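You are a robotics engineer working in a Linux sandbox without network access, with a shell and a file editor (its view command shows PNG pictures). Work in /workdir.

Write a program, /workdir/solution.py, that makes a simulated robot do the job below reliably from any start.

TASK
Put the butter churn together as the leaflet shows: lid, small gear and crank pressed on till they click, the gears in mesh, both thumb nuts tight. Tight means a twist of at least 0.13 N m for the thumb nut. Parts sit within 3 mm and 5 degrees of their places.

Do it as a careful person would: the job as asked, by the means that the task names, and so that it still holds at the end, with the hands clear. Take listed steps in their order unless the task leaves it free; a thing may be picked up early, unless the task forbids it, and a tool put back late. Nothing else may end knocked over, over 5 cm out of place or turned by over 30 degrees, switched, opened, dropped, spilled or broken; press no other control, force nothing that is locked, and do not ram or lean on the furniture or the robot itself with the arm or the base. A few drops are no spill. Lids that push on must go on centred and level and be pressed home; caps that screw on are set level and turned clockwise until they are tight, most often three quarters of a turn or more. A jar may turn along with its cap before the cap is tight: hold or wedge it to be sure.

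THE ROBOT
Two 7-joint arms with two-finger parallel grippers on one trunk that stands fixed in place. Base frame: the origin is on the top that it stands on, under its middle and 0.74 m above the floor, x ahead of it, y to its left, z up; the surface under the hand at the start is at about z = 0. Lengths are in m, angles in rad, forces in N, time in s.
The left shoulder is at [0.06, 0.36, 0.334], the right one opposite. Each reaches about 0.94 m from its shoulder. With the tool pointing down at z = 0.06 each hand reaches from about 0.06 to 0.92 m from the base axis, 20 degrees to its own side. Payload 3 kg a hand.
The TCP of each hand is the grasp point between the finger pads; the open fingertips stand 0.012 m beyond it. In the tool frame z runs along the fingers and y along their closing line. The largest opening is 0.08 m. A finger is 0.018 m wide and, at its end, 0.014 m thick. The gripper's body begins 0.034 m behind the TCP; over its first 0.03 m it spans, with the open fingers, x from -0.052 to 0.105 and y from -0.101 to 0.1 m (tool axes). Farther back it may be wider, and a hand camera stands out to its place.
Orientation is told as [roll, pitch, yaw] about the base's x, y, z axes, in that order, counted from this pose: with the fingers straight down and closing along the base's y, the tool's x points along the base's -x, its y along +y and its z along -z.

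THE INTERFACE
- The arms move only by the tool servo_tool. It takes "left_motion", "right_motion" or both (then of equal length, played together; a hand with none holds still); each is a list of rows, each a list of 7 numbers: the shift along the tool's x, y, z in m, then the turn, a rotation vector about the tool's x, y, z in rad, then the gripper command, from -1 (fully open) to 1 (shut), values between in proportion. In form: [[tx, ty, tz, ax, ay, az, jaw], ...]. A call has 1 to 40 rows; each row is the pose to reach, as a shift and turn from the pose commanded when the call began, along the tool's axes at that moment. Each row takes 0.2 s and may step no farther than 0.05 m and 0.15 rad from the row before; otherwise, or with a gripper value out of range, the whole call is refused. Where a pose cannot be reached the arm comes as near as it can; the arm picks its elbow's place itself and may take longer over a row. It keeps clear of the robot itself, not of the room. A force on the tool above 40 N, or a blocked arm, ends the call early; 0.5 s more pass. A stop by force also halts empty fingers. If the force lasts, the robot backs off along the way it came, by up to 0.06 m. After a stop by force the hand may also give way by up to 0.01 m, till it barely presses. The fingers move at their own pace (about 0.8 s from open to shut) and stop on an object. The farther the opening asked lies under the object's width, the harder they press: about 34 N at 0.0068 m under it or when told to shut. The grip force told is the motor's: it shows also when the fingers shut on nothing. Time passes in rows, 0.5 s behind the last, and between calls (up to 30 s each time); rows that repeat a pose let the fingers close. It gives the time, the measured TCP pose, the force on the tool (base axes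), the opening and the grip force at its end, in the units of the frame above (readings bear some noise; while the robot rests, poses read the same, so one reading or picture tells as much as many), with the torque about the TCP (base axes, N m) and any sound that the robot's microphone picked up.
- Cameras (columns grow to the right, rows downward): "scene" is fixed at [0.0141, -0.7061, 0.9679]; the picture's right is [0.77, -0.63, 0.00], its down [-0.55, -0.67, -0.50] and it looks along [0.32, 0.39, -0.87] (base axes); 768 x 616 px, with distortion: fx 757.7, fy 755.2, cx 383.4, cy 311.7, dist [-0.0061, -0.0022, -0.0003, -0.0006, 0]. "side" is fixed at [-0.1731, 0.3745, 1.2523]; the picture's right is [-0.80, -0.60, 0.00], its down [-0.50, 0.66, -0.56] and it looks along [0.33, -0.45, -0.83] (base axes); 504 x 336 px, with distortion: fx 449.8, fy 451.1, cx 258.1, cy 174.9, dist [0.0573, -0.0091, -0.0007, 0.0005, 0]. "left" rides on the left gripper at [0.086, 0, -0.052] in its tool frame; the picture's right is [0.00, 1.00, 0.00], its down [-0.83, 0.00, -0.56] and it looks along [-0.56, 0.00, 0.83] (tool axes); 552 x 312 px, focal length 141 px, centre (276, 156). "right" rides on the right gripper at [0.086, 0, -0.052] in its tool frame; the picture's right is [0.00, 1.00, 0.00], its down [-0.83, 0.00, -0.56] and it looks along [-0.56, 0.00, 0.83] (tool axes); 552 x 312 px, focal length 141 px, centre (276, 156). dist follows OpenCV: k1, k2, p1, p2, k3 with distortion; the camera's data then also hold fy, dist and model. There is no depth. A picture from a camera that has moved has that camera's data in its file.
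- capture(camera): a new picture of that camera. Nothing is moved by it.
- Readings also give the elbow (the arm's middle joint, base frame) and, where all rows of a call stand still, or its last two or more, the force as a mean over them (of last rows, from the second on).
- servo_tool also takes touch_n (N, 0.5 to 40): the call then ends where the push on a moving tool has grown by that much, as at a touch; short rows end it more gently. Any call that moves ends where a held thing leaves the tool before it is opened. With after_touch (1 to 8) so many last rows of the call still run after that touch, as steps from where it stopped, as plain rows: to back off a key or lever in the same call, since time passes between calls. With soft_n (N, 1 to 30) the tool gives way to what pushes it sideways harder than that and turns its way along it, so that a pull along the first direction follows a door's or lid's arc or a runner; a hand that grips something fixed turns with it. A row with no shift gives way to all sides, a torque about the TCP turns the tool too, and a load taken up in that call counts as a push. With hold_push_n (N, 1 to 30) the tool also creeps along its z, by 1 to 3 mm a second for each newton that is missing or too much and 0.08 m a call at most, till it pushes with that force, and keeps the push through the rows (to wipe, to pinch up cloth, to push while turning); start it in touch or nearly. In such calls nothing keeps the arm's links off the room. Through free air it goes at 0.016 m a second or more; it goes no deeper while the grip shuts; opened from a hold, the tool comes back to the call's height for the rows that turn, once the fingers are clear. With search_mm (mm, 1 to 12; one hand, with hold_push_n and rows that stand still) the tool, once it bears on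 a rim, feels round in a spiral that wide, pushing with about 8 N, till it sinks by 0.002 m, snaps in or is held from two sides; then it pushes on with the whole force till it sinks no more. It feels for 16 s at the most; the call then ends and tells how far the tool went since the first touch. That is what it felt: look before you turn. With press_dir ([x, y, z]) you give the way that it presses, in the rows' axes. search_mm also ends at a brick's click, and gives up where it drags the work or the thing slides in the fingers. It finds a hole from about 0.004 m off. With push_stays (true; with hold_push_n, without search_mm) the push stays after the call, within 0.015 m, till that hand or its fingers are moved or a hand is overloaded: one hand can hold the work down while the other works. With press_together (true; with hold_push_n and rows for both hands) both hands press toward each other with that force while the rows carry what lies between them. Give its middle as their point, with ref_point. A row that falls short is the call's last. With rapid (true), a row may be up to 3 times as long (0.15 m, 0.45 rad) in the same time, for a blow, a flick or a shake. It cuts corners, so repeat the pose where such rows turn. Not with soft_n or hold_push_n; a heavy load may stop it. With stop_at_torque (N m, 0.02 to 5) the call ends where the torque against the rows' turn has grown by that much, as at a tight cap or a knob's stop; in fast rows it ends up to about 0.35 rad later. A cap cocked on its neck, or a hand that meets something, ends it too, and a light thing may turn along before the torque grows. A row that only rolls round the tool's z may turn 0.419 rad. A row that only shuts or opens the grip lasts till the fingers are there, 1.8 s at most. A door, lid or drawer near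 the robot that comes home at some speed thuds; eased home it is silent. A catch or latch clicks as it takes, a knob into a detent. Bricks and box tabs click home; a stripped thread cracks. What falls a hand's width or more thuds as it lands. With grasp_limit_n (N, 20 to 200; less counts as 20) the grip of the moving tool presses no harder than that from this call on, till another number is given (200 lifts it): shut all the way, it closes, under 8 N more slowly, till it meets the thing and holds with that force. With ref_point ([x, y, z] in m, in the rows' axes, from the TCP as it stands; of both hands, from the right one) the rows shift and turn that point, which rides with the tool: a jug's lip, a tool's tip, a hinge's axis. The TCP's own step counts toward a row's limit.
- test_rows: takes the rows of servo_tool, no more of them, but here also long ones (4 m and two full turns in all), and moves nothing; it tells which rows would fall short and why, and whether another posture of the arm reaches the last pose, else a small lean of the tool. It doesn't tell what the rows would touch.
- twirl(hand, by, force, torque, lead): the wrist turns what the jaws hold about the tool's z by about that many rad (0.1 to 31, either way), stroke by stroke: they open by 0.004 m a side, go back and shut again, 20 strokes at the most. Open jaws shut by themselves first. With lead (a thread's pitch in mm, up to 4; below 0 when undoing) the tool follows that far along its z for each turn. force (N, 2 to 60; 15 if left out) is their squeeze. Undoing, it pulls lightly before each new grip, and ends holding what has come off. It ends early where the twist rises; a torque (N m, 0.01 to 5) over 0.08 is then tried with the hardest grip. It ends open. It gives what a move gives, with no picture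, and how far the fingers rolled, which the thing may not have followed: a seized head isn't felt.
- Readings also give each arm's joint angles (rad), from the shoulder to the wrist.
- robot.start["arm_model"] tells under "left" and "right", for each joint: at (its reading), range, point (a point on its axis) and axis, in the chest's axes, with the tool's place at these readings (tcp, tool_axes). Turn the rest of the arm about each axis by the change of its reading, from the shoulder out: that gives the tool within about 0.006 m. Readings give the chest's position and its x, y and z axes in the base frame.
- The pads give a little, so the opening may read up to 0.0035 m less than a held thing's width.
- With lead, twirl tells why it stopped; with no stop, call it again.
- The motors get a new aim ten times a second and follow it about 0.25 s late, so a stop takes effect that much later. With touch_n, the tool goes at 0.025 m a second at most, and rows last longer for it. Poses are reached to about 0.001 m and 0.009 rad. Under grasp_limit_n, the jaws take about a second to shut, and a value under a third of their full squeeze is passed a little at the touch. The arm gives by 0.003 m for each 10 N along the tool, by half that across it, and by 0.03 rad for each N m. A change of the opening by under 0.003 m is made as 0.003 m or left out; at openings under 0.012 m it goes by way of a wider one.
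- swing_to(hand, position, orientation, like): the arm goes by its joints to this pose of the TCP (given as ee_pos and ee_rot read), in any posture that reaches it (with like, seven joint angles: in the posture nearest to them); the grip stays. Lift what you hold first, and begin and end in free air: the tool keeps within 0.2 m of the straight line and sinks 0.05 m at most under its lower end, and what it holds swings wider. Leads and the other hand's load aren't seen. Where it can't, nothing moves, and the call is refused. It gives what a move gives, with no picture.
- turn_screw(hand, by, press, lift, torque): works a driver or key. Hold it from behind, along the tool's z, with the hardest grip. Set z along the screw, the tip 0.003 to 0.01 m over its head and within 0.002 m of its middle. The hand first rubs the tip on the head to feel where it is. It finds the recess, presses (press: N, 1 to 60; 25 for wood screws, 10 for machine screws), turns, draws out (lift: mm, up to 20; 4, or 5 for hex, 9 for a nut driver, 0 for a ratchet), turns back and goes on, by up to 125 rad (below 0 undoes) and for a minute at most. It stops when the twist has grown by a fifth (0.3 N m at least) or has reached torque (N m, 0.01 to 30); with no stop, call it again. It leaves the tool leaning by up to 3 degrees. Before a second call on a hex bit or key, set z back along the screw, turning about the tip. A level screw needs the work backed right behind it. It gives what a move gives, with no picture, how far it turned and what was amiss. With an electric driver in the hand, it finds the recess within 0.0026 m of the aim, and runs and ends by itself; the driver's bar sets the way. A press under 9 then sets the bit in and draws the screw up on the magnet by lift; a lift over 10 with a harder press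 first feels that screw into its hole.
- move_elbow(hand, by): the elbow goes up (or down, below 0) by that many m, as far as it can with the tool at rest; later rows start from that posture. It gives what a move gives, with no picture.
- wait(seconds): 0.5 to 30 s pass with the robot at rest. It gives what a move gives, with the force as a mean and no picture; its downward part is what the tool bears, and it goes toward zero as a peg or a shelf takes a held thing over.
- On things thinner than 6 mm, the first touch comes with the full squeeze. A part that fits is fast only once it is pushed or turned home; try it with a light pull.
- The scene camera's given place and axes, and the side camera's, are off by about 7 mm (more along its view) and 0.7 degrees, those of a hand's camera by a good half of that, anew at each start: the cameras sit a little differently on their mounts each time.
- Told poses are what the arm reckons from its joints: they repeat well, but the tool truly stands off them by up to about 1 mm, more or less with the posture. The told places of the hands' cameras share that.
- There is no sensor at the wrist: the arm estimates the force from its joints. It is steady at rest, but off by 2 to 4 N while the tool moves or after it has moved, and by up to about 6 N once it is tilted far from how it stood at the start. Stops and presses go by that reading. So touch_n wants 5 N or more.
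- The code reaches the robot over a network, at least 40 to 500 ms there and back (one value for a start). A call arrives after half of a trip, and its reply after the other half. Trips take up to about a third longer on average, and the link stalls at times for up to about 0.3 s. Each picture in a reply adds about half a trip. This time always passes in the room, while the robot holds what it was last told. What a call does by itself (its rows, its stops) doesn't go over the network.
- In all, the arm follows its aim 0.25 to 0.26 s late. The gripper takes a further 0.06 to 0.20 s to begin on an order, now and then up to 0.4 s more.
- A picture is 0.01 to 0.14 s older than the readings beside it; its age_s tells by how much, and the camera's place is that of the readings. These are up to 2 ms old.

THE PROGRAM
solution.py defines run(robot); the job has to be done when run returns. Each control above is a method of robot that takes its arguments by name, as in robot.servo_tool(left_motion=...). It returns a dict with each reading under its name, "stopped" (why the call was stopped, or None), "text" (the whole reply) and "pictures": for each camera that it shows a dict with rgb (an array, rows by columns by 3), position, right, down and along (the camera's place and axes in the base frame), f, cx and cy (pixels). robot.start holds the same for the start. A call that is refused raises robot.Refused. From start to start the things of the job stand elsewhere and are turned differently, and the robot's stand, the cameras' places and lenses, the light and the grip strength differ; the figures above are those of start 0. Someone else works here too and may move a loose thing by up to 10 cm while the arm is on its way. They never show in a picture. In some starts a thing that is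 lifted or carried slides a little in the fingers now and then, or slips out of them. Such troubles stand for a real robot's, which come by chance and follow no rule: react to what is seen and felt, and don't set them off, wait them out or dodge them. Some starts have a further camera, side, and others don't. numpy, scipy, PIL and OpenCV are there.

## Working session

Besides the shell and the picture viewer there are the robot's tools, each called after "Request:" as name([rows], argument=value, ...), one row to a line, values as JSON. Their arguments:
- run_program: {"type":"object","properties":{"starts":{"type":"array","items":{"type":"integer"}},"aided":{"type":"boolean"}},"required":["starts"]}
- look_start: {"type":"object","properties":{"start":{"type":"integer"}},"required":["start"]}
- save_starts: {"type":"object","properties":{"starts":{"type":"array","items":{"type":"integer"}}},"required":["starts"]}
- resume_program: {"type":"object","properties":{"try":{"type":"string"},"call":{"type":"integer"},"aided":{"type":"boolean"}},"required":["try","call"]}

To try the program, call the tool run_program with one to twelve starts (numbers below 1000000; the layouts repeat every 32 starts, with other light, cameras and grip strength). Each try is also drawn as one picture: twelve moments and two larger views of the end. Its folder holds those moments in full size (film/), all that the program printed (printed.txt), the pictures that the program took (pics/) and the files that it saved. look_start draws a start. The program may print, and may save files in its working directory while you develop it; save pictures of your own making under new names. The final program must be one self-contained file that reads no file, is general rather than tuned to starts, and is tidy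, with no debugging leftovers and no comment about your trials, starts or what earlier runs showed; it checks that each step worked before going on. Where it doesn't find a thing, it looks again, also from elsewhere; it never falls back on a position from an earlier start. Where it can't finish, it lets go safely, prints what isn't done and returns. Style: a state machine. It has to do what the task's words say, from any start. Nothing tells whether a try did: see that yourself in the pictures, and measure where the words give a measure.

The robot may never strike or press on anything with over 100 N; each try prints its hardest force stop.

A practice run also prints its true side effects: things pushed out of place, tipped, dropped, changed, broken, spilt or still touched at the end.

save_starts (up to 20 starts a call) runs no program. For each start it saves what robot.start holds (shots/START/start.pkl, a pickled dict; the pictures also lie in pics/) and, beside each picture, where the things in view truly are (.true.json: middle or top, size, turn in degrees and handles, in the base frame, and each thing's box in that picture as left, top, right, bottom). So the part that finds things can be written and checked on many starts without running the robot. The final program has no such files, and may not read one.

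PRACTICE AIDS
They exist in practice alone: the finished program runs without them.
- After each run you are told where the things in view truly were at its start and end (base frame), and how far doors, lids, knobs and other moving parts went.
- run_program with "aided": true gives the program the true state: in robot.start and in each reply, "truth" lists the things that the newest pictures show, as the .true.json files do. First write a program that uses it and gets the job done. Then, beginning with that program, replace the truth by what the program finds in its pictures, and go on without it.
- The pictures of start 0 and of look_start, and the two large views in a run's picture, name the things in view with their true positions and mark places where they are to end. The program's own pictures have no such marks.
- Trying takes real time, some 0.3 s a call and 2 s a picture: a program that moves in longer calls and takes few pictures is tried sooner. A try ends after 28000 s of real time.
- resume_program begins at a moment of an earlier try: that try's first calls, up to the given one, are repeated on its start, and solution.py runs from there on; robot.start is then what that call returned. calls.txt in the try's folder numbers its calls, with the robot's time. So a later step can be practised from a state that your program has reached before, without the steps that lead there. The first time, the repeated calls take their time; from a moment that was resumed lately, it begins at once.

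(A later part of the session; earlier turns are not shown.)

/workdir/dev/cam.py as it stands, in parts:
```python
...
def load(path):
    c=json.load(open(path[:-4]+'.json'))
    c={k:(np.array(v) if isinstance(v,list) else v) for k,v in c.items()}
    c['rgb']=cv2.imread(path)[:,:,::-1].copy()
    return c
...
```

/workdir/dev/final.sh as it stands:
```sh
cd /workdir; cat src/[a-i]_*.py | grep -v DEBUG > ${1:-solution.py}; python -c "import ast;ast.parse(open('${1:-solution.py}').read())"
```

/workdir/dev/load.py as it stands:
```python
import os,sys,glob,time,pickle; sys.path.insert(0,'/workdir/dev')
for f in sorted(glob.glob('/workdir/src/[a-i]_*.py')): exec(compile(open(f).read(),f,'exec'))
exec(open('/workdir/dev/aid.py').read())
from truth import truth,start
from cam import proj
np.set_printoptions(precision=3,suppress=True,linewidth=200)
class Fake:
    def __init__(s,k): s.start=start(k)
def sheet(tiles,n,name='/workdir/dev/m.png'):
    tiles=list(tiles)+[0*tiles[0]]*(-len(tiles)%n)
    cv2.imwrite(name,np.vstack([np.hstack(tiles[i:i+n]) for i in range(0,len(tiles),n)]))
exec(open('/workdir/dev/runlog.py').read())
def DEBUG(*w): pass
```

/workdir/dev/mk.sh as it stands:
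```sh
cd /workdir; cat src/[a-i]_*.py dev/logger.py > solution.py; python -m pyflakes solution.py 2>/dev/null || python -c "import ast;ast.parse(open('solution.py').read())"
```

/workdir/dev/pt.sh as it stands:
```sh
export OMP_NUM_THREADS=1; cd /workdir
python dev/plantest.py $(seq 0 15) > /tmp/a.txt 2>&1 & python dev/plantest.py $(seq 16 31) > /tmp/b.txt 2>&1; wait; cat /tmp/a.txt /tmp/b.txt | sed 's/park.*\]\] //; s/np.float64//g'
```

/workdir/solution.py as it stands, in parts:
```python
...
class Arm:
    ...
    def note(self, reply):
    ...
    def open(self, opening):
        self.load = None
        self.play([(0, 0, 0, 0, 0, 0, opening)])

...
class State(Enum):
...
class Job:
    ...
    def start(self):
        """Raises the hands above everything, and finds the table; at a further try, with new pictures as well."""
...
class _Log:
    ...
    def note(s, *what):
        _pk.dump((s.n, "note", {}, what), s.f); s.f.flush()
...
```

```bash
cd /workdir; export OMP_NUM_THREADS=1 W=churn; (timeout 550 python dev/walltest.py $(seq 0 15) > /tmp/a.txt 2>&1 & timeout 550 python dev/walltest.py $(seq 16 31) > /tmp/b.txt 2>&1; wait); cat /tmp/a.txt /tmp/b.txt
```

```text
0 crank t81 churn [ 0.3  -0.19]: TUG w78 l lean30 cl6 [81. 63.]!0/8s PICK!0 11s
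1 sleeve t90 churn [ 0.11 -0.24]: FAIL no arm can get at the sleeve 6s
2 crank t81 churn [ 0.45 -0.34]: TUG w78 r lean30 cl6 [ -31. -141.]!0/6s PICK!0 9s
3 thumb nut t0 churn [ 0.28 -0.2 ]: TUG w32 l lean-30 cl-13 [ 13. -82.]!3/4s PICK!0 14s
4 thumb nut t180 churn [ 0.29 -0.05]: TUG w48 l lean-30 cl-13 [ -25. -140.]!0/3s PICK!0 14s
5 thumb nut t90 churn [0.35 0.1 ]: TUG w48 l lean-30 cl-13 [-110.  -36.]!0/2s PICK!0 7s
6 sleeve t0 churn [ 0.16 -0.16]: FAIL no arm can get at the sleeve 9s
7 crank t0 churn [ 0.31 -0.39]: TUG w48 r lean45 cl15 [145.   0.]!0/7s PICK!0 13s
8 thumb nut t90 churn [ 0.35 -0.18]: TUG w48 r lean-30 cl-12 [-56. 116.]!0/2s PICK!0 7s
9 sleeve t90 churn [ 0.49 -0.21]: FAIL no arm can get at the sleeve 6s
10 thumb nut t0 churn [ 0.21 -0.21]: TUG w32 l lean45 cl-12 [-18.  78.]!6/6s PICK!0 14s
11 small gear t0 churn [ 0.22 -0.2 ]: TUG w32 l lean45 cl-13 [-18.  58.]!6/6s PICK!0 20s
12 bridge t0 churn [ 0.33 -0.09]: PICK!0 1s
13 crank t81 churn [ 0.21 -0.16]: PICK!3 2s
14 small gear t0 churn [ 0.38 -0.26]: TUG w48 l lean-30 cl-10 [ 42. 122.]!0/2s PICK!0 14s
15 crank t81 churn [ 0.24 -0.04]: PICK!0 1s
16 bridge t0 churn [ 0.46 -0.11]: PICK!0 1s
17 thumb nut t0 churn [ 0.31 -0.22]: TUG w48 l lean-30 cl-9 [97. 63.]!3/6s PICK!0 15s
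18 crank t81 churn [ 0.3  -0.25]: PICK!0 2s
19 bridge t0 churn [ 0.43 -0.08]: PICK!3 2s
20 crank t81 churn [ 0.25 -0.19]: TUG w78 l lean30 cl1 [-96.  71.]!0/5s PICK!0 10s
21 large gear t0 churn [ 0.19 -0.14]: PICK!0 1s
22 thumb nut t180 churn [ 0.4  -0.21]: TUG w48 r lean-30 cl-11 [104. -85.]!0/3s PICK!0 14s
23 small gear t180 churn [ 0.41 -0.04]: TUG w48 l lean-30 cl-11 [-64.  95.]!0/4s PICK!0 13s
24 sleeve t0 churn [ 0.4  -0.13]: PICK!0 1s
25 bridge t0 churn [ 0.28 -0.2 ]: PICK!0 1s
26 crank t0 churn [ 0.19 -0.12]: PICK!3 12s
27 small gear t180 churn [ 0.27 -0.19]: TUG w48 l lean-30 cl-11 [-71.  96.]!0/4s PICK!0 13s
28 bridge t0 churn [ 0.34 -0.08]: PICK!0 2s
29 crank t81 churn [ 0.17 -0.28]: TUG w62 r lean45 cl-13 [-0. 25.]!0/4s TUG w78 l lean-15 cl1 [-0. 65.]!0/6s PICK!3 19s
30 small gear t124 churn [ 0.28 -0.33]: TUG w32 l lean-30 cl-14 [110.  85.]!0/3s PICK!0 9s
31 bridge t0 churn [ 0.17 -0.21]: FAIL no arm can get at the bridge 9s
```

```bash
cd /workdir; sed -n 185,215p runs/037_start236/calls.txt | cut -c1-150; python dev/show.py runs/037_start236 "state" 180 230 | cut -c1-600; cat dev/runlog.py | head -30
```

```text
185 450.8 s servo_tool
186 451.0 s capture
187 461.8 s servo_tool
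188 462.0 s capture
189 465.5 s servo_tool
190 467.6 s servo_tool
191 468.7 s servo_tool
192 470.6 s servo_tool
193 470.8 s capture
194 473.6 s swing_to
195 475.8 s swing_to
196 477.6 s wait
197 478.7 s servo_tool
198 479.6 s servo_tool
199 483.8 s swing_to
200 486.0 s swing_to
201 488.1 s swing_to
202 488.3 s capture
203 491.0 s swing_to
204 491.2 s capture
205 493.6 s swing_to
206 493.8 s capture
207 497.1 s swing_to
208 497.3 s capture
209 500.1 s swing_to
210 500.3 s capture
211 503.1 s swing_to
212 503.4 s capture
213 506.4 s swing_to
214 506.6 s capture
215 509.5 s swing_to

 <PLAN2 c181 t444> <PICK c181 t444> <STAGE c192 t471>
 <RECOVER c195 t476>
 <SURVEY c198 t480>
def readlog(path):
    out=[]
    with open(path+'/log.pkl','rb') as f:
        while True:
            try: e=pickle.load(f)
            except Exception: return out
            if e[1]!='note':
                for p in e[3].get('pictures',{}).values(): p['rgb']=cv2.imdecode(p['rgb'],1)
            out.append(e)
class Replay:
    """Views of a logged run, with the truth."""
    def __init__(s,path,limit=None):
        s.log=readlog(path); s.start=s.log[0][3]; s.arms=[Arm(s,n) for n in ('left','right')]; s.room=Room(s.arms); s.eyes=Eyes(s,s.room); s.views=[]; s.T={}
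        s.see(s.start)
        for n,name,kw,r in s.log[1:]:
            if name=='note': continue
            if name=='capture':
                a=s.arms[kw['camera']=='right']; v=View(r['pictures'][a.name],s.room,a); v.n=n; v.truth=r.get('truth'); s.views.append(v)
                if limit and len(s.views)>=limit: break
                if not limit: s.see(r)
            elif 'left_ee_pos' in r:
                for a in s.arms: a.note(r)
    def see(s,r):
        for t in r.get('truth') or []: s.T[(t['name'],tuple(t['centre']))]=t
class End(BaseException): pass
class Tape:
    """A robot that answers from a log."""
    class Refused(Exception): pass
    def __init__(s,path): s.log=[e for e in readlog(path) if e[1]!='note']; s.start=s.log[0][3]; s.k=0
    def __getattr__(s,name):
```

```bash
cd /workdir; cat > dev/resume.py <<'EOF'


_Job = Job
class Job(_Job):
    def __init__(self, robot):
        now = robot.start
        with open("/workdir/runs/RUN/log.pkl", "rb") as f:
            robot.start = _pk.load(f)[3]
        for p in robot.start["pictures"].values():
            p["rgb"] = cv2.imdecode(p["rgb"], 1)
        _Job.__init__(self, robot)
        for arm in self.room.arms:
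            arm.note(now)
            arm.opening = arm.gap
        self.done = DONE
    def check(self):
        _Job.check(self)
        return State.END
EOF
bash dev/mk.sh; sed 's/RUN/037_start236/; s/DONE/2/' dev/resume.py >> solution.py
```

```text
(no output)
```

Request:
resume_program(try="037_start236", call=198, aided=true)

```text
start 236: the program ran to its end; ended at 906 s after 174 calls; force stops 0; side effects: none; picture: runs/038_start236/film.png
truly, at the start (base frame, m): butter churn jar middle [0.397, 0.008, 0.063], turned -100.0 degrees; maple paddle middle [0.389, 0.42, 0.074], turned 13.0 degrees; large gear middle [0.416, 0.169, 0.029], turned 64.0 degrees; gear bridge middle [0.309, -0.171, 0.005], turned -86.0 degrees; black sleeve middle [0.494, -0.011, 0.016], turned -102.0 degrees; black sleeve middle [0.219, 0.093, 0.016], turned 57.0 degrees; butter churn lid middle [0.432, -0.156, 0.034], turned 96.0 degrees; small gear middle [0.279, 0.026, 0.008], turned 156.0 degrees; thumb nut middle [0.298, -0.286, 0.007], turned -154.0 degrees; thumb nut middle [0.398, -0.332, 0.007], turned 60.0 degrees; butter churn crank middle [0.162, -0.063, 0.012], turned 157.0 degrees; butter churn leaflet middle [0.629, 0.085, 0.133], turned -89.0 degrees
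truly, at the end (base frame, m): butter churn jar middle [0.384, 0.019, 0.063], turned -100.0 degrees; maple paddle middle [0.384, 0.019, 0.082], turned 1.0 degrees; large gear middle [0.416, 0.169, 0.029], turned 64.0 degrees; gear bridge middle [0.309, -0.171, 0.005], turned -86.0 degrees; black sleeve middle [0.494, -0.011, 0.016], turned -102.0 degrees; black sleeve middle [0.219, 0.093, 0.016], turned 57.0 degrees; butter churn lid middle [0.384, 0.019, 0.151], turned 91.0 degrees; small gear middle [0.384, 0.019, 0.151], turned 151.0 degrees; thumb nut middle [0.298, -0.286, 0.007], turned -154.0 degrees; thumb nut middle [0.398, -0.332, 0.007], turned 60.0 degrees; butter churn crank middle [0.162, -0.063, 0.012], turned 157.0 degrees; butter churn leaflet middle [0.629, 0.085, 0.133], turned -89.0 degrees
Not done: large gear, sleeve, sleeve, bridge, thumb nut, thumb nut, crank
[calls 174 sim 906 real 432 cpu 165]
```

```bash
cd /workdir; python dev/show.py runs/038_start236 "state,pinch,slid,locate,take,blocked" 0 200 | cut -c1-400
```

```text
 <START c0 t480>
 <SURVEY c1 t481>
 <PLAN2 c98 t707> <DRAG c98 t707> pinch 26.3 0.4; slid 26.2 0.9; locate small gear [(0.43, 0.89), (0.58, 1.09)] [559.2 392.1  15.4] 124;
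 <PLAN2 c110 t766> <PICK c110 t766> locate small gear [(0.9, 1.12), (0.64, 1.06)] [559.1 392.4  15.4] 124; locate small gear [(1.45, 1.25), (1.23, 1.27)] [558.4 392.4  15.4] 124; take 25.7 [-3.1  0.   2.5]; <STAGE c120 t790>
 <PLAN2 c128 t813> <PICK c128 t813> locate small gear [(1.18, 1.36), (1.05, 1.37)] [ 189.5 -197.1   13. ] 90; locate small gear [(1.61, 1.18), (1.47, 1.18)] [ 189.5 -195.6   13. ] 90; take 25.3 [-4.4 -0.   4.8]; <STAGE c139 t832>
 <PLAN2 c148 t857> <PICK c148 t857> locate small gear [(0.98, 1.34), (0.81, 1.35)] [486.1 403.3   0. ] 0;
 <PLAN2 c152 t862> <PICK c152 t862> locate small gear [(1.12, 1.48), (0.77, 1.33)] [486.9 403.4   0. ] 0; locate small gear [(1.73, 1.41), (0.9, 0.83)] [487.3 403.9   0. ] 0; take 15.0 [ 0.2  0.  20.9]; <AIM c162 t886> locate churn [(1.37, 1.25), (1.2, 1.25)] [384.8  19.9   0. ] 0; locate churn [(1.32, 1.2), (1.19, 1.21)] [384.5  19.6   0. ] 0; <SEAT c168 t896> <PRESS c169 t899> <CHECK c170 t903>
```

```bash
cd /workdir; timeout 570 bash dev/pt.sh | cut -c1-220
```

```text
0: padL lidL smaR~(-0,1:0) smaL larR~(-0,1:0) larL sleL sleL briR~(15,16:0) briL thuR~(-0,1:0) thuL[4.2] thuR~(-0,1:0) thuL[5.0] craR~(45,-35:0) craL  17s
1: padR~(-0,-2:1) padL lidL smaL larL sleR~(15,13:1)<2,2> sleL sleL~(45,43:0)<7,6> sleL briL thuR~(-0,-2:1) thuL[2.1] thuL~(45,43:0) thuL[1.3] craR~(45,-35:3) craL  29s
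2: padL lidL smaL larL sleL sleL briL~(-8,-11:1) briL thuR[5.2] thuR[5.2] craL~(45,-37:3)<3,4> craL  12s
3: padL lidL smaR larL sleL sleR~(-8,-7:0) sleR briL thuL[5.0] thuL~(30,31:0) thuL[5.2] craR~(-8,57:18) craR  10s
4: padL lidR smaR larL sleL sleL briR thuR[5.2] thuR~(-8,-4:0) thuR[5.0] craR~(45,-33:0) craR  7s
5: padL lidL smaR larR sleR sleL~(7,5:0) sleL briL~(15,13:0) briL thuL[5.0] thuL~(30,28:0) thuL[5.0] craL~(-23,56:0) craL  11s
6: padL lidL smaL larL sleL sleR~(7,5:0) sleR briL<2,2>!6 thuR~(22,20:0) thuL[5.2] thuL~(37,35:1) thuL[5.0] craR~(45,-36:3) craR  14s
7: padL<2,2> lidL smaL<2,2> larL~(-15,-14:0) larL sleL sleL briR~(-0,1:0) briL thuR~(7,8:1) thuL[5.0] thuR~(22,23:1) thuL[5.0] craR~(45,-35:0) craL  19s
8: padL lidL smaR larL sleL sleL briL~(30,35:0) briL thuR[5.0] thuR~(-23,-18:0) thuR[5.0] craR~(45,-31:0) craR  9s
9: padL lidR smaL larL sleL sleL briR~(-15,-17:0) briR thuR[5.2] thuR~(52,48:3) thuL[5.0] craR~(-0,59:20) craR  12s
10: padL lidR~(-0,0:0) lidL smaL larL sleL sleL briL~(7,8:0) briL thuR~(-0,0:0) thuL[3.9] thuR~(-8,-7:0) thuL[3.9] craR~(45,-36:0) craL  16s
11: padL lidR~(-0,1:0) lidL smaL~(7,8:0) smaL larL sleL sleL briL~(15,16:0) briL thuR~(-0,1:0) thuL[3.9] thuR~(-15,-14:0) thuL[3.9] craR~(45,-35:0) craR  17s
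12: padL SLIDE[-25.   7.] lidL smaL~(45,42:1) smaL larR sleR sleR~(15,12:0) sleR briL thuL[5.0] thuL~(-23,-26:1) thuL[5.0] TUG62l30[122. -78.]!0/15s craL~(22,-37:23) craL  42s
13: padL lidR~(-0,-3:0) lidL smaL larR~(7,5:0) larR sleL~(22,20:0) sleL sleL~(-30,-33:0) sleL briR thuR~(-0,-3:0) thuL[5.0] thuR~(45,42:0) thuL[3.9] craR~(45,-36:3) craR  39s
14: padL lidR smaR~(45,46:0) smaR larR sleL sleL briL~(45,46:0) briL thuR[3.9] thuR~(-15,-14:2) thuR[5.0] craR~(45,-35:2) craR  13s
15: padR lidR smaR larR sleL sleR briL<2,2> thuR[5.2] thuL~(45,44:0)<2,2> thuL[5.2] craR~(30,30:80) craR~(-0,58:23) craR  12s
16: padL lidR smaL larL sleL sleL briL thuR[5.2] thuR~(30,26:0) thuL[5.0] craR~(-15,57:5)<2,2> craR  8s
17: padL lidR smaL larL sleL sleL briR~(45,46:3) briL thuR~(-23,-19:1) thuR[5.2] thuR~(30,34:1) thuL[3.9] craR~(45,-32:1) craR  10s
18: padL lidR~(-0,-4:1) lidL smaL~(7,3:0) smaL larL sleL sleR~(-23,-27:1) sleL briL~(-8,-12:1) briL thuR~(-0,-4:1) thuL[4.2] thuR~(-0,-4:1) thuL[3.9] craR~(45,-38:3) craL  22s
19: padR lidL smaR larR~(-15,-16:0) larR sleL~(22,21:1) sleL sleR~(-15,-16:0) sleR briL thuL~(15,14:1) thuL[5.0] thuL~(-15,-16:0) thuL[5.0] craR~(-23,57:1) craR  17s
20: padR lidR smaL~(7,7:0) smaL larL sleR sleL~(-8,-8:0) sleL briL thuL[5.0] thuR[5.0] craR~(-30,50:0) craR  14s
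21: padR~(-0,0:1) padL lidL smaL larR~(-8,-7:1) larL sleL<2,2> sleL~(45,45:0) sleL briL~(15,15:1) briL thuR~(-0,0:1) thuL[4.2] thuL~(30,30:0) thuL[4.2] craR~(-0,59:23) craL  20s
22: padL~(37,35:1) padL lidR smaR larL sleL sleR~(-8,-10:0) sleR briR thuR[5.2] thuR[5.0] craR~(-23,56:2) craR  12s
23: padL lidR smaR larR sleL sleR briL thuL~(15,14:2) thuL[5.2] thuL~(-15,-16:1)<2,2> thuL[5.0] craR~(45,-37:0) craR  10s
24: padL lidR smaR~(-8,-7:0) smaR larR sleL sleL briL~(-15,-14:0) briL thuL[3.9] thuR[5.5] craR~(-15,57:10) craR  10s
25: padL lidR~(-0,-0:1) lidL smaL larL sleL sleL briL<2,2> thuR~(30,30:1) thuL[4.5] thuR~(37,37:0) thuL[4.7] craR~(45,-36:1) craL  10s
26: padL<2,2> lidR~(-0,-3:1) lidL<2,2> smaL larR~(30,27:0) larL<2,2> sleR~(-0,-3:1) sleL sleL~(15,12:1) sleL briL thuR~(-0,-3:1) thuL[1.8] thuL~(7,5:1) thuL[1.6] craR~(45,-36:3) craL  40s
27: padL lidR~(-0,-2:1) lidL smaL larL sleL sleL briR~(22,21:1) briL thuL~(22,21:1) thuL[5.0] thuR~(22,21:1) thuL[5.0] craR~(45,-38:0) craL  16s
28: padL~(15,14:0) padL SLIDE[25. -7.] lidL smaR larR sleL sleR~(30,29:0) sleR briL thuL~(-23,-23:1) thuL[5.0] thuL~(37,37:0) thuL[5.2] craR~(45,-37:1) craR  33s
29: padL<2,2> lidL smaL larL sleL~(7,7:0) sleL sleR~(15,15:0) sleL briL~(-8,-8:0) briL thuR~(-0,-0:0) thuL[2.4] thuL~(-8,-8:0) thuL[4.7] craR~(-23,58:0) craL  37s
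30: padL lidL smaL larL sleL sleL briR~(-0,1:0) briL thuR~(-0,1:0) thuL[4.2] thuR~(-0,1:0) thuL[5.0] craR~(37,-38:5) craL  32s
31: padL lidL smaL larL sleL sleL briL~(-23,-24:1) briL thuR~(-0,-2:0) thuL[4.2] thuR~(-0,-2:0) thuL[4.2] craR~(45,-35:3) craL  17s
```

```bash
cd /workdir; export OMP_NUM_THREADS=1; bash dev/final.sh; wc solution.py; awk 'length>120{print FILENAME": "FNR}' solution.py; grep -n "DEBUG\|gear_like(thing, \[view\]), 2" solution.py; cat > dev/unused.py <<'EOF'
import ast,re,sys,collections
src=open('/workdir/solution.py').read(); tree=ast.parse(src)
words=collections.Counter()
for n in ast.walk(tree):
    if isinstance(n,ast.Name) and isinstance(n.ctx,ast.Load): words[n.id]+=1
    if isinstance(n,ast.Attribute) and isinstance(n.ctx,ast.Load): words[n.attr]+=1
for n in ast.walk(tree):
    if isinstance(n,(ast.FunctionDef,ast.ClassDef)) and not words[n.name]: print('def',n.name,end='; ')
    if isinstance(n,ast.Name) and isinstance(n.ctx,ast.Store) and not words[n.id] and n.id!='_': print('name',n.id,n.lineno,end='; ')
    if isinstance(n,ast.Attribute) and isinstance(n.ctx,ast.Store) and not words[n.attr]: print('attr',n.attr,n.lineno,end='; ')
    if isinstance(n,ast.alias) and not words[n.asname or n.name]: print('import',n.name,end='; ')
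    if isinstance(n,ast.FunctionDef):
        loads={m.id for m in ast.walk(n) if isinstance(m,ast.Name) and isinstance(m.ctx,ast.Load)}
        for m in ast.walk(n):
            if isinstance(m,ast.Name) and isinstance(m.ctx,ast.Store) and m.id not in loads and m.id!='_': print('local',n.name,m.id,end='; ')
            if isinstance(m,ast.arg) and m.arg not in loads and m.arg!='self': print('arg',n.name,m.arg,end='; ')
import builtins
defined={n.id for n in ast.walk(tree) if isinstance(n,ast.Name) and isinstance(n.ctx,ast.Store)}|{n.name for n in ast.walk(tree) if isinstance(n,(ast.FunctionDef,ast.ClassDef,ast.ExceptHandler))}|{n.arg for n in ast.walk(tree) if isinstance(n,ast.arg)}|{(n.asname or n.name) for n in ast.walk(tree) if isinstance(n,ast.alias)}|set(dir(builtins))
print('\nundefined',{n.id for n in ast.walk(tree) if isinstance(n,ast.Name)}-defined)
EOF
python dev/unused.py; timeout 500 python -u dev/sim.py 5 2>&1 | tail -5
```

```text
  2285  13219 109819 solution.py
arg outline eye; def plan; def drag; def stage; def turn_over; def press; def make_room; def tighten; def regrip; def recover; def finish; 
undefined set()
5: The butter churn is put together.
   calls 591 sim 806 cpu 268
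```

Request:
run_program(starts=[300,301,302,303,304,305])

```text
start 300: the program ran to its end; ended at 1417 s after 762 calls; force stops 0; side effects: none; picture: runs/039_start300/film.png
truly, at the start (base frame, m): butter churn jar middle [0.397, 0.008, 0.063], turned -100.0 degrees; maple paddle middle [0.389, 0.42, 0.074], turned 13.0 degrees; large gear middle [0.416, 0.169, 0.029], turned 64.0 degrees; gear bridge middle [0.309, -0.171, 0.005], turned -86.0 degrees; black sleeve middle [0.494, -0.011, 0.016], turned -102.0 degrees; black sleeve middle [0.219, 0.093, 0.016], turned 57.0 degrees; butter churn lid middle [0.432, -0.156, 0.034], turned 96.0 degrees; small gear middle [0.279, 0.026, 0.008], turned 156.0 degrees; thumb nut middle [0.298, -0.286, 0.007], turned -154.0 degrees; thumb nut middle [0.398, -0.332, 0.007], turned 60.0 degrees; butter churn crank middle [0.162, -0.063, 0.012], turned 157.0 degrees; butter churn leaflet middle [0.629, 0.085, 0.133], turned -89.0 degrees
truly, at the end (base frame, m): butter churn jar middle [0.373, 0.034, 0.063], turned -94.0 degrees; maple paddle middle [0.374, 0.034, 0.082], turned -68.0 degrees; large gear middle [0.34, 0.021, 0.171], turned 87.0 degrees; gear bridge middle [0.354, 0.027, 0.167], turned 113.0 degrees; black sleeve middle [0.389, -0.005, 0.146], turned -161.0 degrees; black sleeve middle [0.357, 0.073, 0.146], turned 57.0 degrees; butter churn lid middle [0.373, 0.034, 0.151], turned 113.0 degrees; small gear middle [0.374, 0.034, 0.151], turned 175.0 degrees; thumb nut middle [0.389, -0.004, 0.178], turned -85.0 degrees; thumb nut middle [0.357, 0.073, 0.178], turned 145.0 degrees; butter churn crank middle [0.323, -0.002, 0.209], turned -127.0 degrees
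drag: the left arm does not get up
The butter churn is put together.

start 301: the program ran to its end; ended at 1529 s after 825 calls; force stops 0; side effects: none; picture: runs/039_start301/film.png
truly, at the start (base frame, m): butter churn jar middle [0.279, -0.194, 0.063], turned -134.0 degrees; maple paddle middle [0.472, -0.155, 0.074], turned -134.0 degrees; large gear middle [0.123, 0.1, 0.029], turned 139.0 degrees; gear bridge middle [0.494, -0.375, 0.005], turned -43.0 degrees; black sleeve middle [0.128, -0.014, 0.016], turned 88.0 degrees; black sleeve middle [0.364, -0.143, 0.016], turned -51.0 degrees; butter churn lid middle [0.602, -0.283, 0.034], turned 122.0 degrees; small gear middle [0.253, -0.059, 0.008], turned 38.0 degrees; thumb nut middle [0.25, -0.311, 0.007], turned -165.0 degrees; thumb nut middle [0.645, -0.421, 0.007], turned -89.0 degrees; butter churn crank middle [0.74, -0.346, 0.012], turned -21.0 degrees; butter churn leaflet middle [0.575, 0.039, 0.133], turned -45.0 degrees
truly, at the end (base frame, m): butter churn jar middle [0.3, -0.208, 0.063], turned -154.0 degrees; maple paddle middle [0.3, -0.208, 0.082], turned 174.0 degrees; large gear middle [0.266, -0.218, 0.171], turned 87.0 degrees; gear bridge middle [0.281, -0.214, 0.167], turned 106.0 degrees; black sleeve middle [0.288, -0.168, 0.146], turned 83.0 degrees; black sleeve middle [0.312, -0.248, 0.146], turned -151.0 degrees; butter churn lid middle [0.3, -0.208, 0.151], turned 106.0 degrees; small gear middle [0.3, -0.208, 0.151], turned -24.0 degrees; thumb nut middle [0.312, -0.248, 0.178], turned 142.0 degrees; thumb nut middle [0.288, -0.167, 0.178], turned -49.0 degrees; butter churn crank middle [0.287, -0.239, 0.208], turned -44.0 degrees
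seat: the churn is not under the paddle
The butter churn is put together.

start 302: the program ran to its end; ended at 1535 s after 674 calls; force stops 0; side effects: none; picture: runs/039_start302/film.png
truly, at the start (base frame, m): butter churn jar middle [0.457, -0.272, 0.063], turned -111.0 degrees; maple paddle middle [0.592, 0.097, 0.074], turned -29.0 degrees; large gear middle [0.286, 0.022, 0.029], turned 109.0 degrees; gear bridge middle [0.197, -0.302, 0.005], turned -57.0 degrees; black sleeve middle [0.327, -0.303, 0.016], turned -57.0 degrees; black sleeve middle [0.378, -0.102, 0.016], turned 33.0 degrees; butter churn lid middle [0.471, -0.437, 0.034], turned -83.0 degrees; small gear middle [0.226, -0.416, 0.008], turned 44.0 degrees; thumb nut middle [0.471, -0.566, 0.007], turned -32.0 degrees; thumb nut middle [0.268, -0.569, 0.007], turned -109.0 degrees; butter churn crank middle [0.242, -0.198, 0.012], turned -179.0 degrees; butter churn leaflet middle [0.695, -0.255, 0.133], turned -90.0 degrees
truly, at the end (base frame, m): butter churn jar middle [0.476, -0.241, 0.063], turned -146.0 degrees; maple paddle middle [0.477, -0.242, 0.082], turned -114.0 degrees; large gear middle [0.509, -0.256, 0.171], turned -18.0 degrees; gear bridge middle [0.494, -0.249, 0.166], turned -113.0 degrees; black sleeve middle [0.493, -0.203, 0.146], turned -134.0 degrees; black sleeve middle [0.459, -0.28, 0.146], turned -59.0 degrees; butter churn lid middle [0.476, -0.242, 0.151], turned -113.0 degrees; small gear middle [0.476, -0.242, 0.151], turned -78.0 degrees; thumb nut middle [0.459, -0.28, 0.178], turned 52.0 degrees; thumb nut middle [0.492, -0.203, 0.178], turned 57.0 degrees; butter churn crank middle [0.481, -0.26, 0.209], turned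 -173.0 degrees
The butter churn is put together.

start 303: the program ran to its end; ended at 1261 s after 699 calls; force stops 0; side effects: none; picture: runs/039_start303/film.png
truly, at the start (base frame, m): butter churn jar middle [0.183, 0.018, 0.063], turned -21.0 degrees; maple paddle middle [0.466, 0.157, 0.074], turned -75.0 degrees; large gear middle [0.342, 0.076, 0.029], turned 83.0 degrees; gear bridge middle [0.358, -0.309, 0.005], turned -106.0 degrees; black sleeve middle [0.474, -0.174, 0.016], turned -113.0 degrees; black sleeve middle [0.506, -0.04, 0.016], turned -118.0 degrees; butter churn lid middle [0.34, -0.125, 0.034], turned 92.0 degrees; small gear middle [0.228, 0.215, 0.008], turned 100.0 degrees; thumb nut middle [0.227, -0.352, 0.007], turned -61.0 degrees; thumb nut middle [0.384, -0.453, 0.007], turned -64.0 degrees; butter churn crank middle [0.267, -0.467, 0.012], turned -104.0 degrees; butter churn leaflet middle [0.642, -0.149, 0.133], turned -90.0 degrees
truly, at the end (base frame, m): butter churn jar middle [0.173, 0.077, 0.063], turned -81.0 degrees; maple paddle middle [0.174, 0.078, 0.082], turned -157.0 degrees; large gear middle [0.195, 0.048, 0.171], turned 51.0 degrees; gear bridge middle [0.185, 0.061, 0.166], turned -145.0 degrees; black sleeve middle [0.208, 0.103, 0.146], turned -71.0 degrees; black sleeve middle [0.14, 0.054, 0.146], turned 132.0 degrees; butter churn lid middle [0.174, 0.078, 0.151], turned -145.0 degrees; small gear middle [0.174, 0.078, 0.151], turned 79.0 degrees; thumb nut middle [0.208, 0.102, 0.178], turned 72.0 degrees; thumb nut middle [0.139, 0.053, 0.178], turned 145.0 degrees; butter churn crank middle [0.222, 0.037, 0.208], turned -24.0 degrees
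The butter churn is put together.

start 304: the program ran to its end; ended at 1031 s after 554 calls; force stops 0; side effects: none; picture: runs/039_start304/film.png
truly, at the start (base frame, m): butter churn jar middle [0.36, -0.174, 0.063], turned 174.0 degrees; maple paddle middle [0.203, -0.057, 0.074], turned 34.0 degrees; large gear middle [0.372, 0.113, 0.029], turned 84.0 degrees; gear bridge middle [0.234, -0.25, 0.005], turned -98.0 degrees; black sleeve middle [0.539, 0.158, 0.016], turned -108.0 degrees; black sleeve middle [0.54, -0.105, 0.016], turned -121.0 degrees; butter churn lid middle [0.473, -0.354, 0.034], turned -146.0 degrees; small gear middle [0.494, 0.316, 0.008], turned 137.0 degrees; thumb nut middle [0.253, -0.444, 0.007], turned -45.0 degrees; thumb nut middle [0.326, -0.579, 0.007], turned 72.0 degrees; butter churn crank middle [0.434, -0.533, 0.012], turned -107.0 degrees; butter churn leaflet middle [0.692, -0.182, 0.133], turned -90.0 degrees
truly, at the end (base frame, m): butter churn jar middle [0.364, -0.181, 0.063], turned 162.0 degrees; maple paddle middle [0.365, -0.181, 0.082], turned 39.0 degrees; large gear middle [0.397, -0.168, 0.171], turned 99.0 degrees; gear bridge middle [0.383, -0.174, 0.167], turned -69.0 degrees; black sleeve middle [0.349, -0.142, 0.146], turned -152.0 degrees; black sleeve middle [0.379, -0.22, 0.146], turned -175.0 degrees; butter churn lid middle [0.364, -0.181, 0.151], turned -69.0 degrees; small gear middle [0.365, -0.181, 0.151], turned 91.0 degrees; thumb nut middle [0.349, -0.142, 0.178], turned 28.0 degrees; thumb nut middle [0.379, -0.22, 0.178], turned -140.0 degrees; butter churn crank middle [0.369, -0.17, 0.209], turned -174.0 degrees
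The butter churn is put together.

start 305: the program ran to its end; ended at 1255 s after 704 calls; force stops 0; side effects: none; picture: runs/039_start305/film.png
truly, at the start (base frame, m): butter churn jar middle [0.302, -0.15, 0.063], turned -164.0 degrees; maple paddle middle [0.54, 0.019, 0.074], turned 111.0 degrees; large gear middle [0.425, 0.266, 0.029], turned 108.0 degrees; gear bridge middle [0.202, -0.33, 0.005], turned -79.0 degrees; black sleeve middle [0.286, 0.058, 0.016], turned -120.0 degrees; black sleeve middle [0.32, 0.018, 0.016], turned 87.0 degrees; butter churn lid middle [0.388, -0.393, 0.034], turned -98.0 degrees; small gear middle [0.434, -0.066, 0.008], turned -88.0 degrees; thumb nut middle [0.263, -0.519, 0.007], turned -49.0 degrees; thumb nut middle [0.262, -0.462, 0.007], turned -59.0 degrees; butter churn crank middle [0.46, -0.563, 0.012], turned -142.0 degrees; butter churn leaflet middle [0.613, -0.276, 0.133], turned -91.0 degrees
truly, at the end (base frame, m): butter churn jar middle [0.315, -0.138, 0.063], turned -180.0 degrees; maple paddle middle [0.314, -0.138, 0.082], turned 58.0 degrees; large gear middle [0.347, -0.123, 0.171], turned 1.0 degrees; gear bridge middle [0.333, -0.13, 0.167], turned -66.0 degrees; black sleeve middle [0.297, -0.101, 0.146], turned -136.0 degrees; black sleeve middle [0.332, -0.177, 0.146], turned 30.0 degrees; butter churn lid middle [0.315, -0.138, 0.151], turned -65.0 degrees; small gear middle [0.314, -0.138, 0.151], turned -99.0 degrees; thumb nut middle [0.297, -0.1, 0.178], turned 44.0 degrees; thumb nut middle [0.332, -0.176, 0.178], turned -12.0 degrees; butter churn crank middle [0.325, -0.141, 0.209], turned -141.0 degrees
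The butter churn is put together.
```

View /workdir/runs/039_start300/film.png

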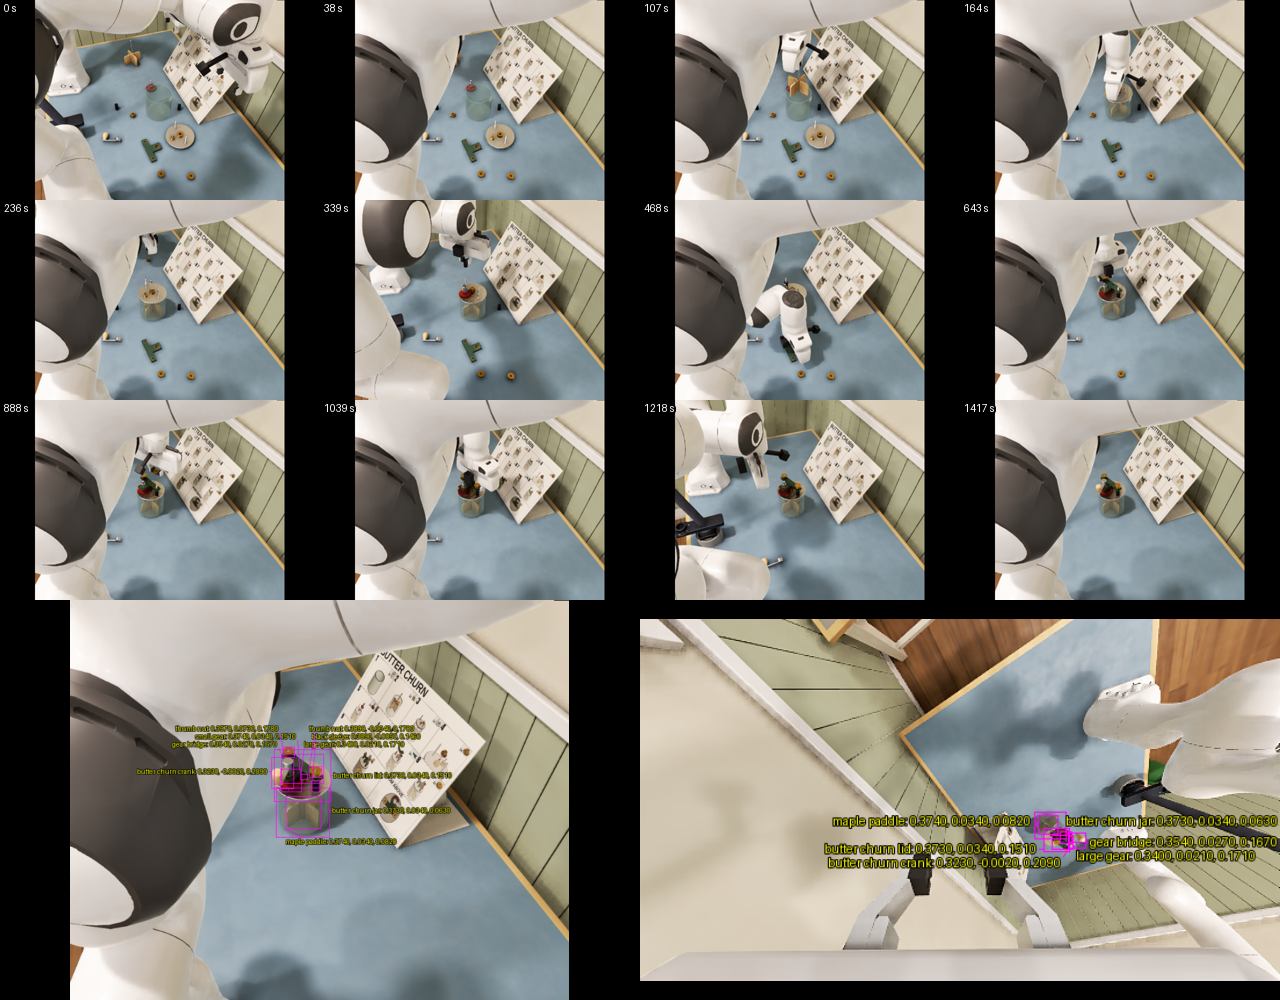

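```bash
cd /workdir; ls runs/039_start300; ls runs/039_start300/pics | tail -30 | tr '\n' ' '; tail -150 runs/039_start300/calls.txt | awk '{printf "%s %s %s; ", $1,$2,$4}'; cat runs/039_start300/printed.txt
```

```text
calls.txt
film
film.png
pics
printed.txt
solution.py
755_left.json 755_left.png 757_left.json 757_left.png 759_left.json 759_left.png 762_left.json 762_left.png 765_left.json 765_left.png 768_left.json 768_left.png 775_right.json 775_right.png 777_right.json 777_right.png 782_right.json 782_right.png 789_right.json 789_right.png 797_right.json 797_right.png 799_right.json 799_right.png 806_right.json 806_right.png 808_right.json 808_right.png 815_right.json 815_right.png 612 1119.6 servo_tool; 613 1119.7 capture; 614 1121.8 servo_tool; 615 1122.8 servo_tool; 616 1123.9 servo_tool; 617 1126.7 servo_tool; 618 1128.2 servo_tool; 619 1129.0 servo_tool; 620 1129.1 capture; 621 1131.5 servo_tool; 622 1134.4 servo_tool; 623 1136.2 servo_tool; 624 1137.0 servo_tool; 625 1137.2 capture; 626 1139.3 servo_tool; 627 1142.1 servo_tool; 628 1143.6 servo_tool; 629 1144.4 servo_tool; 630 1145.2 servo_tool; 631 1145.4 capture; 632 1146.8 servo_tool; 633 1156.6 servo_tool; 634 1159.3 swing_to; 635 1160.2 servo_tool; 636 1160.3 capture; 637 1170.3 servo_tool; 638 1172.3 servo_tool; 639 1174.0 servo_tool; 640 1175.6 servo_tool; 641 1181.2 servo_tool; 642 1182.6 servo_tool; 643 1184.5 servo_tool; 644 1185.5 servo_tool; 645 1186.4 servo_tool; 646 1187.4 servo_tool; 647 1188.2 servo_tool; 648 1189.3 servo_tool; 649 1190.3 servo_tool; 650 1191.3 servo_tool; 651 1193.0 wait; 652 1193.8 servo_tool; 653 1194.6 servo_tool; 654 1197.9 swing_to; 655 1201.0 swing_to; 656 1203.0 swing_to; 657 1205.0 swing_to; 658 1205.1 capture; 659 1207.7 swing_to; 660 1207.8 capture; 661 1209.8 swing_to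; 662 1209.9 capture; 663 1212.8 swing_to; 664 1212.9 capture; 665 1215.5 swing_to; 666 1215.6 capture; 667 1217.6 swing_to; 668 1217.7 capture; 669 1220.3 swing_to; 670 1220.5 capture; 671 1223.2 swing_to; 672 1225.4 swing_to; 673 1225.5 capture; 674 1228.0 swing_to; 675 1230.8 swing_to; 676 1230.9 capture; 677 1234.5 swing_to; 678 1234.6 capture; 679 1239.7 swing_to; 680 1241.7 swing_to; 681 1244.5 swing_to; 682 1246.6 swing_to; 683 1246.7 capture; 684 1249.0 swing_to; 685 1249.1 capture; 686 1251.8 swing_to; 687 1252.0 capture; 688 1254.8 swing_to; 689 1254.9 capture; 690 1257.7 swing_to; 691 1257.8 capture; 692 1260.7 swing_to; 693 1260.8 capture; 694 1263.2 swing_to; 695 1263.3 capture; 696 1266.3 swing_to; 697 1266.4 capture; 698 1269.4 swing_to; 699 1269.5 capture; 700 1272.1 swing_to; 701 1272.2 capture; 702 1275.3 swing_to; 703 1275.5 capture; 704 1278.7 swing_to; 705 1278.8 capture; 706 1282.3 swing_to; 707 1282.5 capture; 708 1286.4 swing_to; 709 1289.3 swing_to; 710 1289.5 capture; 711 1293.2 swing_to; 712 1295.2 swing_to; 713 1295.3 capture; 714 1317.7 servo_tool; 715 1320.7 swing_to; 716 1323.6 swing_to; 717 1325.9 swing_to; 718 1328.2 swing_to; 719 1329.0 servo_tool; 720 1329.1 capture; 721 1338.2 servo_tool; 722 1338.4 capture; 723 1340.6 servo_tool; 724 1342.7 servo_tool; 725 1343.7 servo_tool; 726 1345.5 servo_tool; 727 1345.7 capture; 728 1348.3 servo_tool; 729 1350.0 servo_tool; 730 1351.6 servo_tool; 731 1352.4 servo_tool; 732 1352.5 capture; 733 1361.3 servo_tool; 734 1364.8 servo_tool; 735 1365.8 servo_tool; 736 1367.6 servo_tool; 737 1368.9 servo_tool; 738 1371.0 swing_to; 739 1371.9 servo_tool; 740 1372.0 capture; 741 1381.1 servo_tool; 742 1381.2 capture; 743 1383.2 servo_tool; 744 1385.2 servo_tool; 745 1386.2 servo_tool; 746 1388.1 servo_tool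; 747 1389.7 swing_to; 748 1390.5 servo_tool; 749 1390.6 capture; 750 1394.0 servo_tool; 751 1394.1 capture; 752 1397.9 servo_tool; 753 1400.4 servo_tool; 754 1403.9 servo_tool; 755 1408.2 servo_tool; 756 1409.3 servo_tool; 757 1410.2 servo_tool; 758 1410.4 capture; 759 1411.6 servo_tool; 760 1414.4 swing_to; 761 1416.8 swing_to; drag: the left arm does not get up
The butter churn is put together.
```

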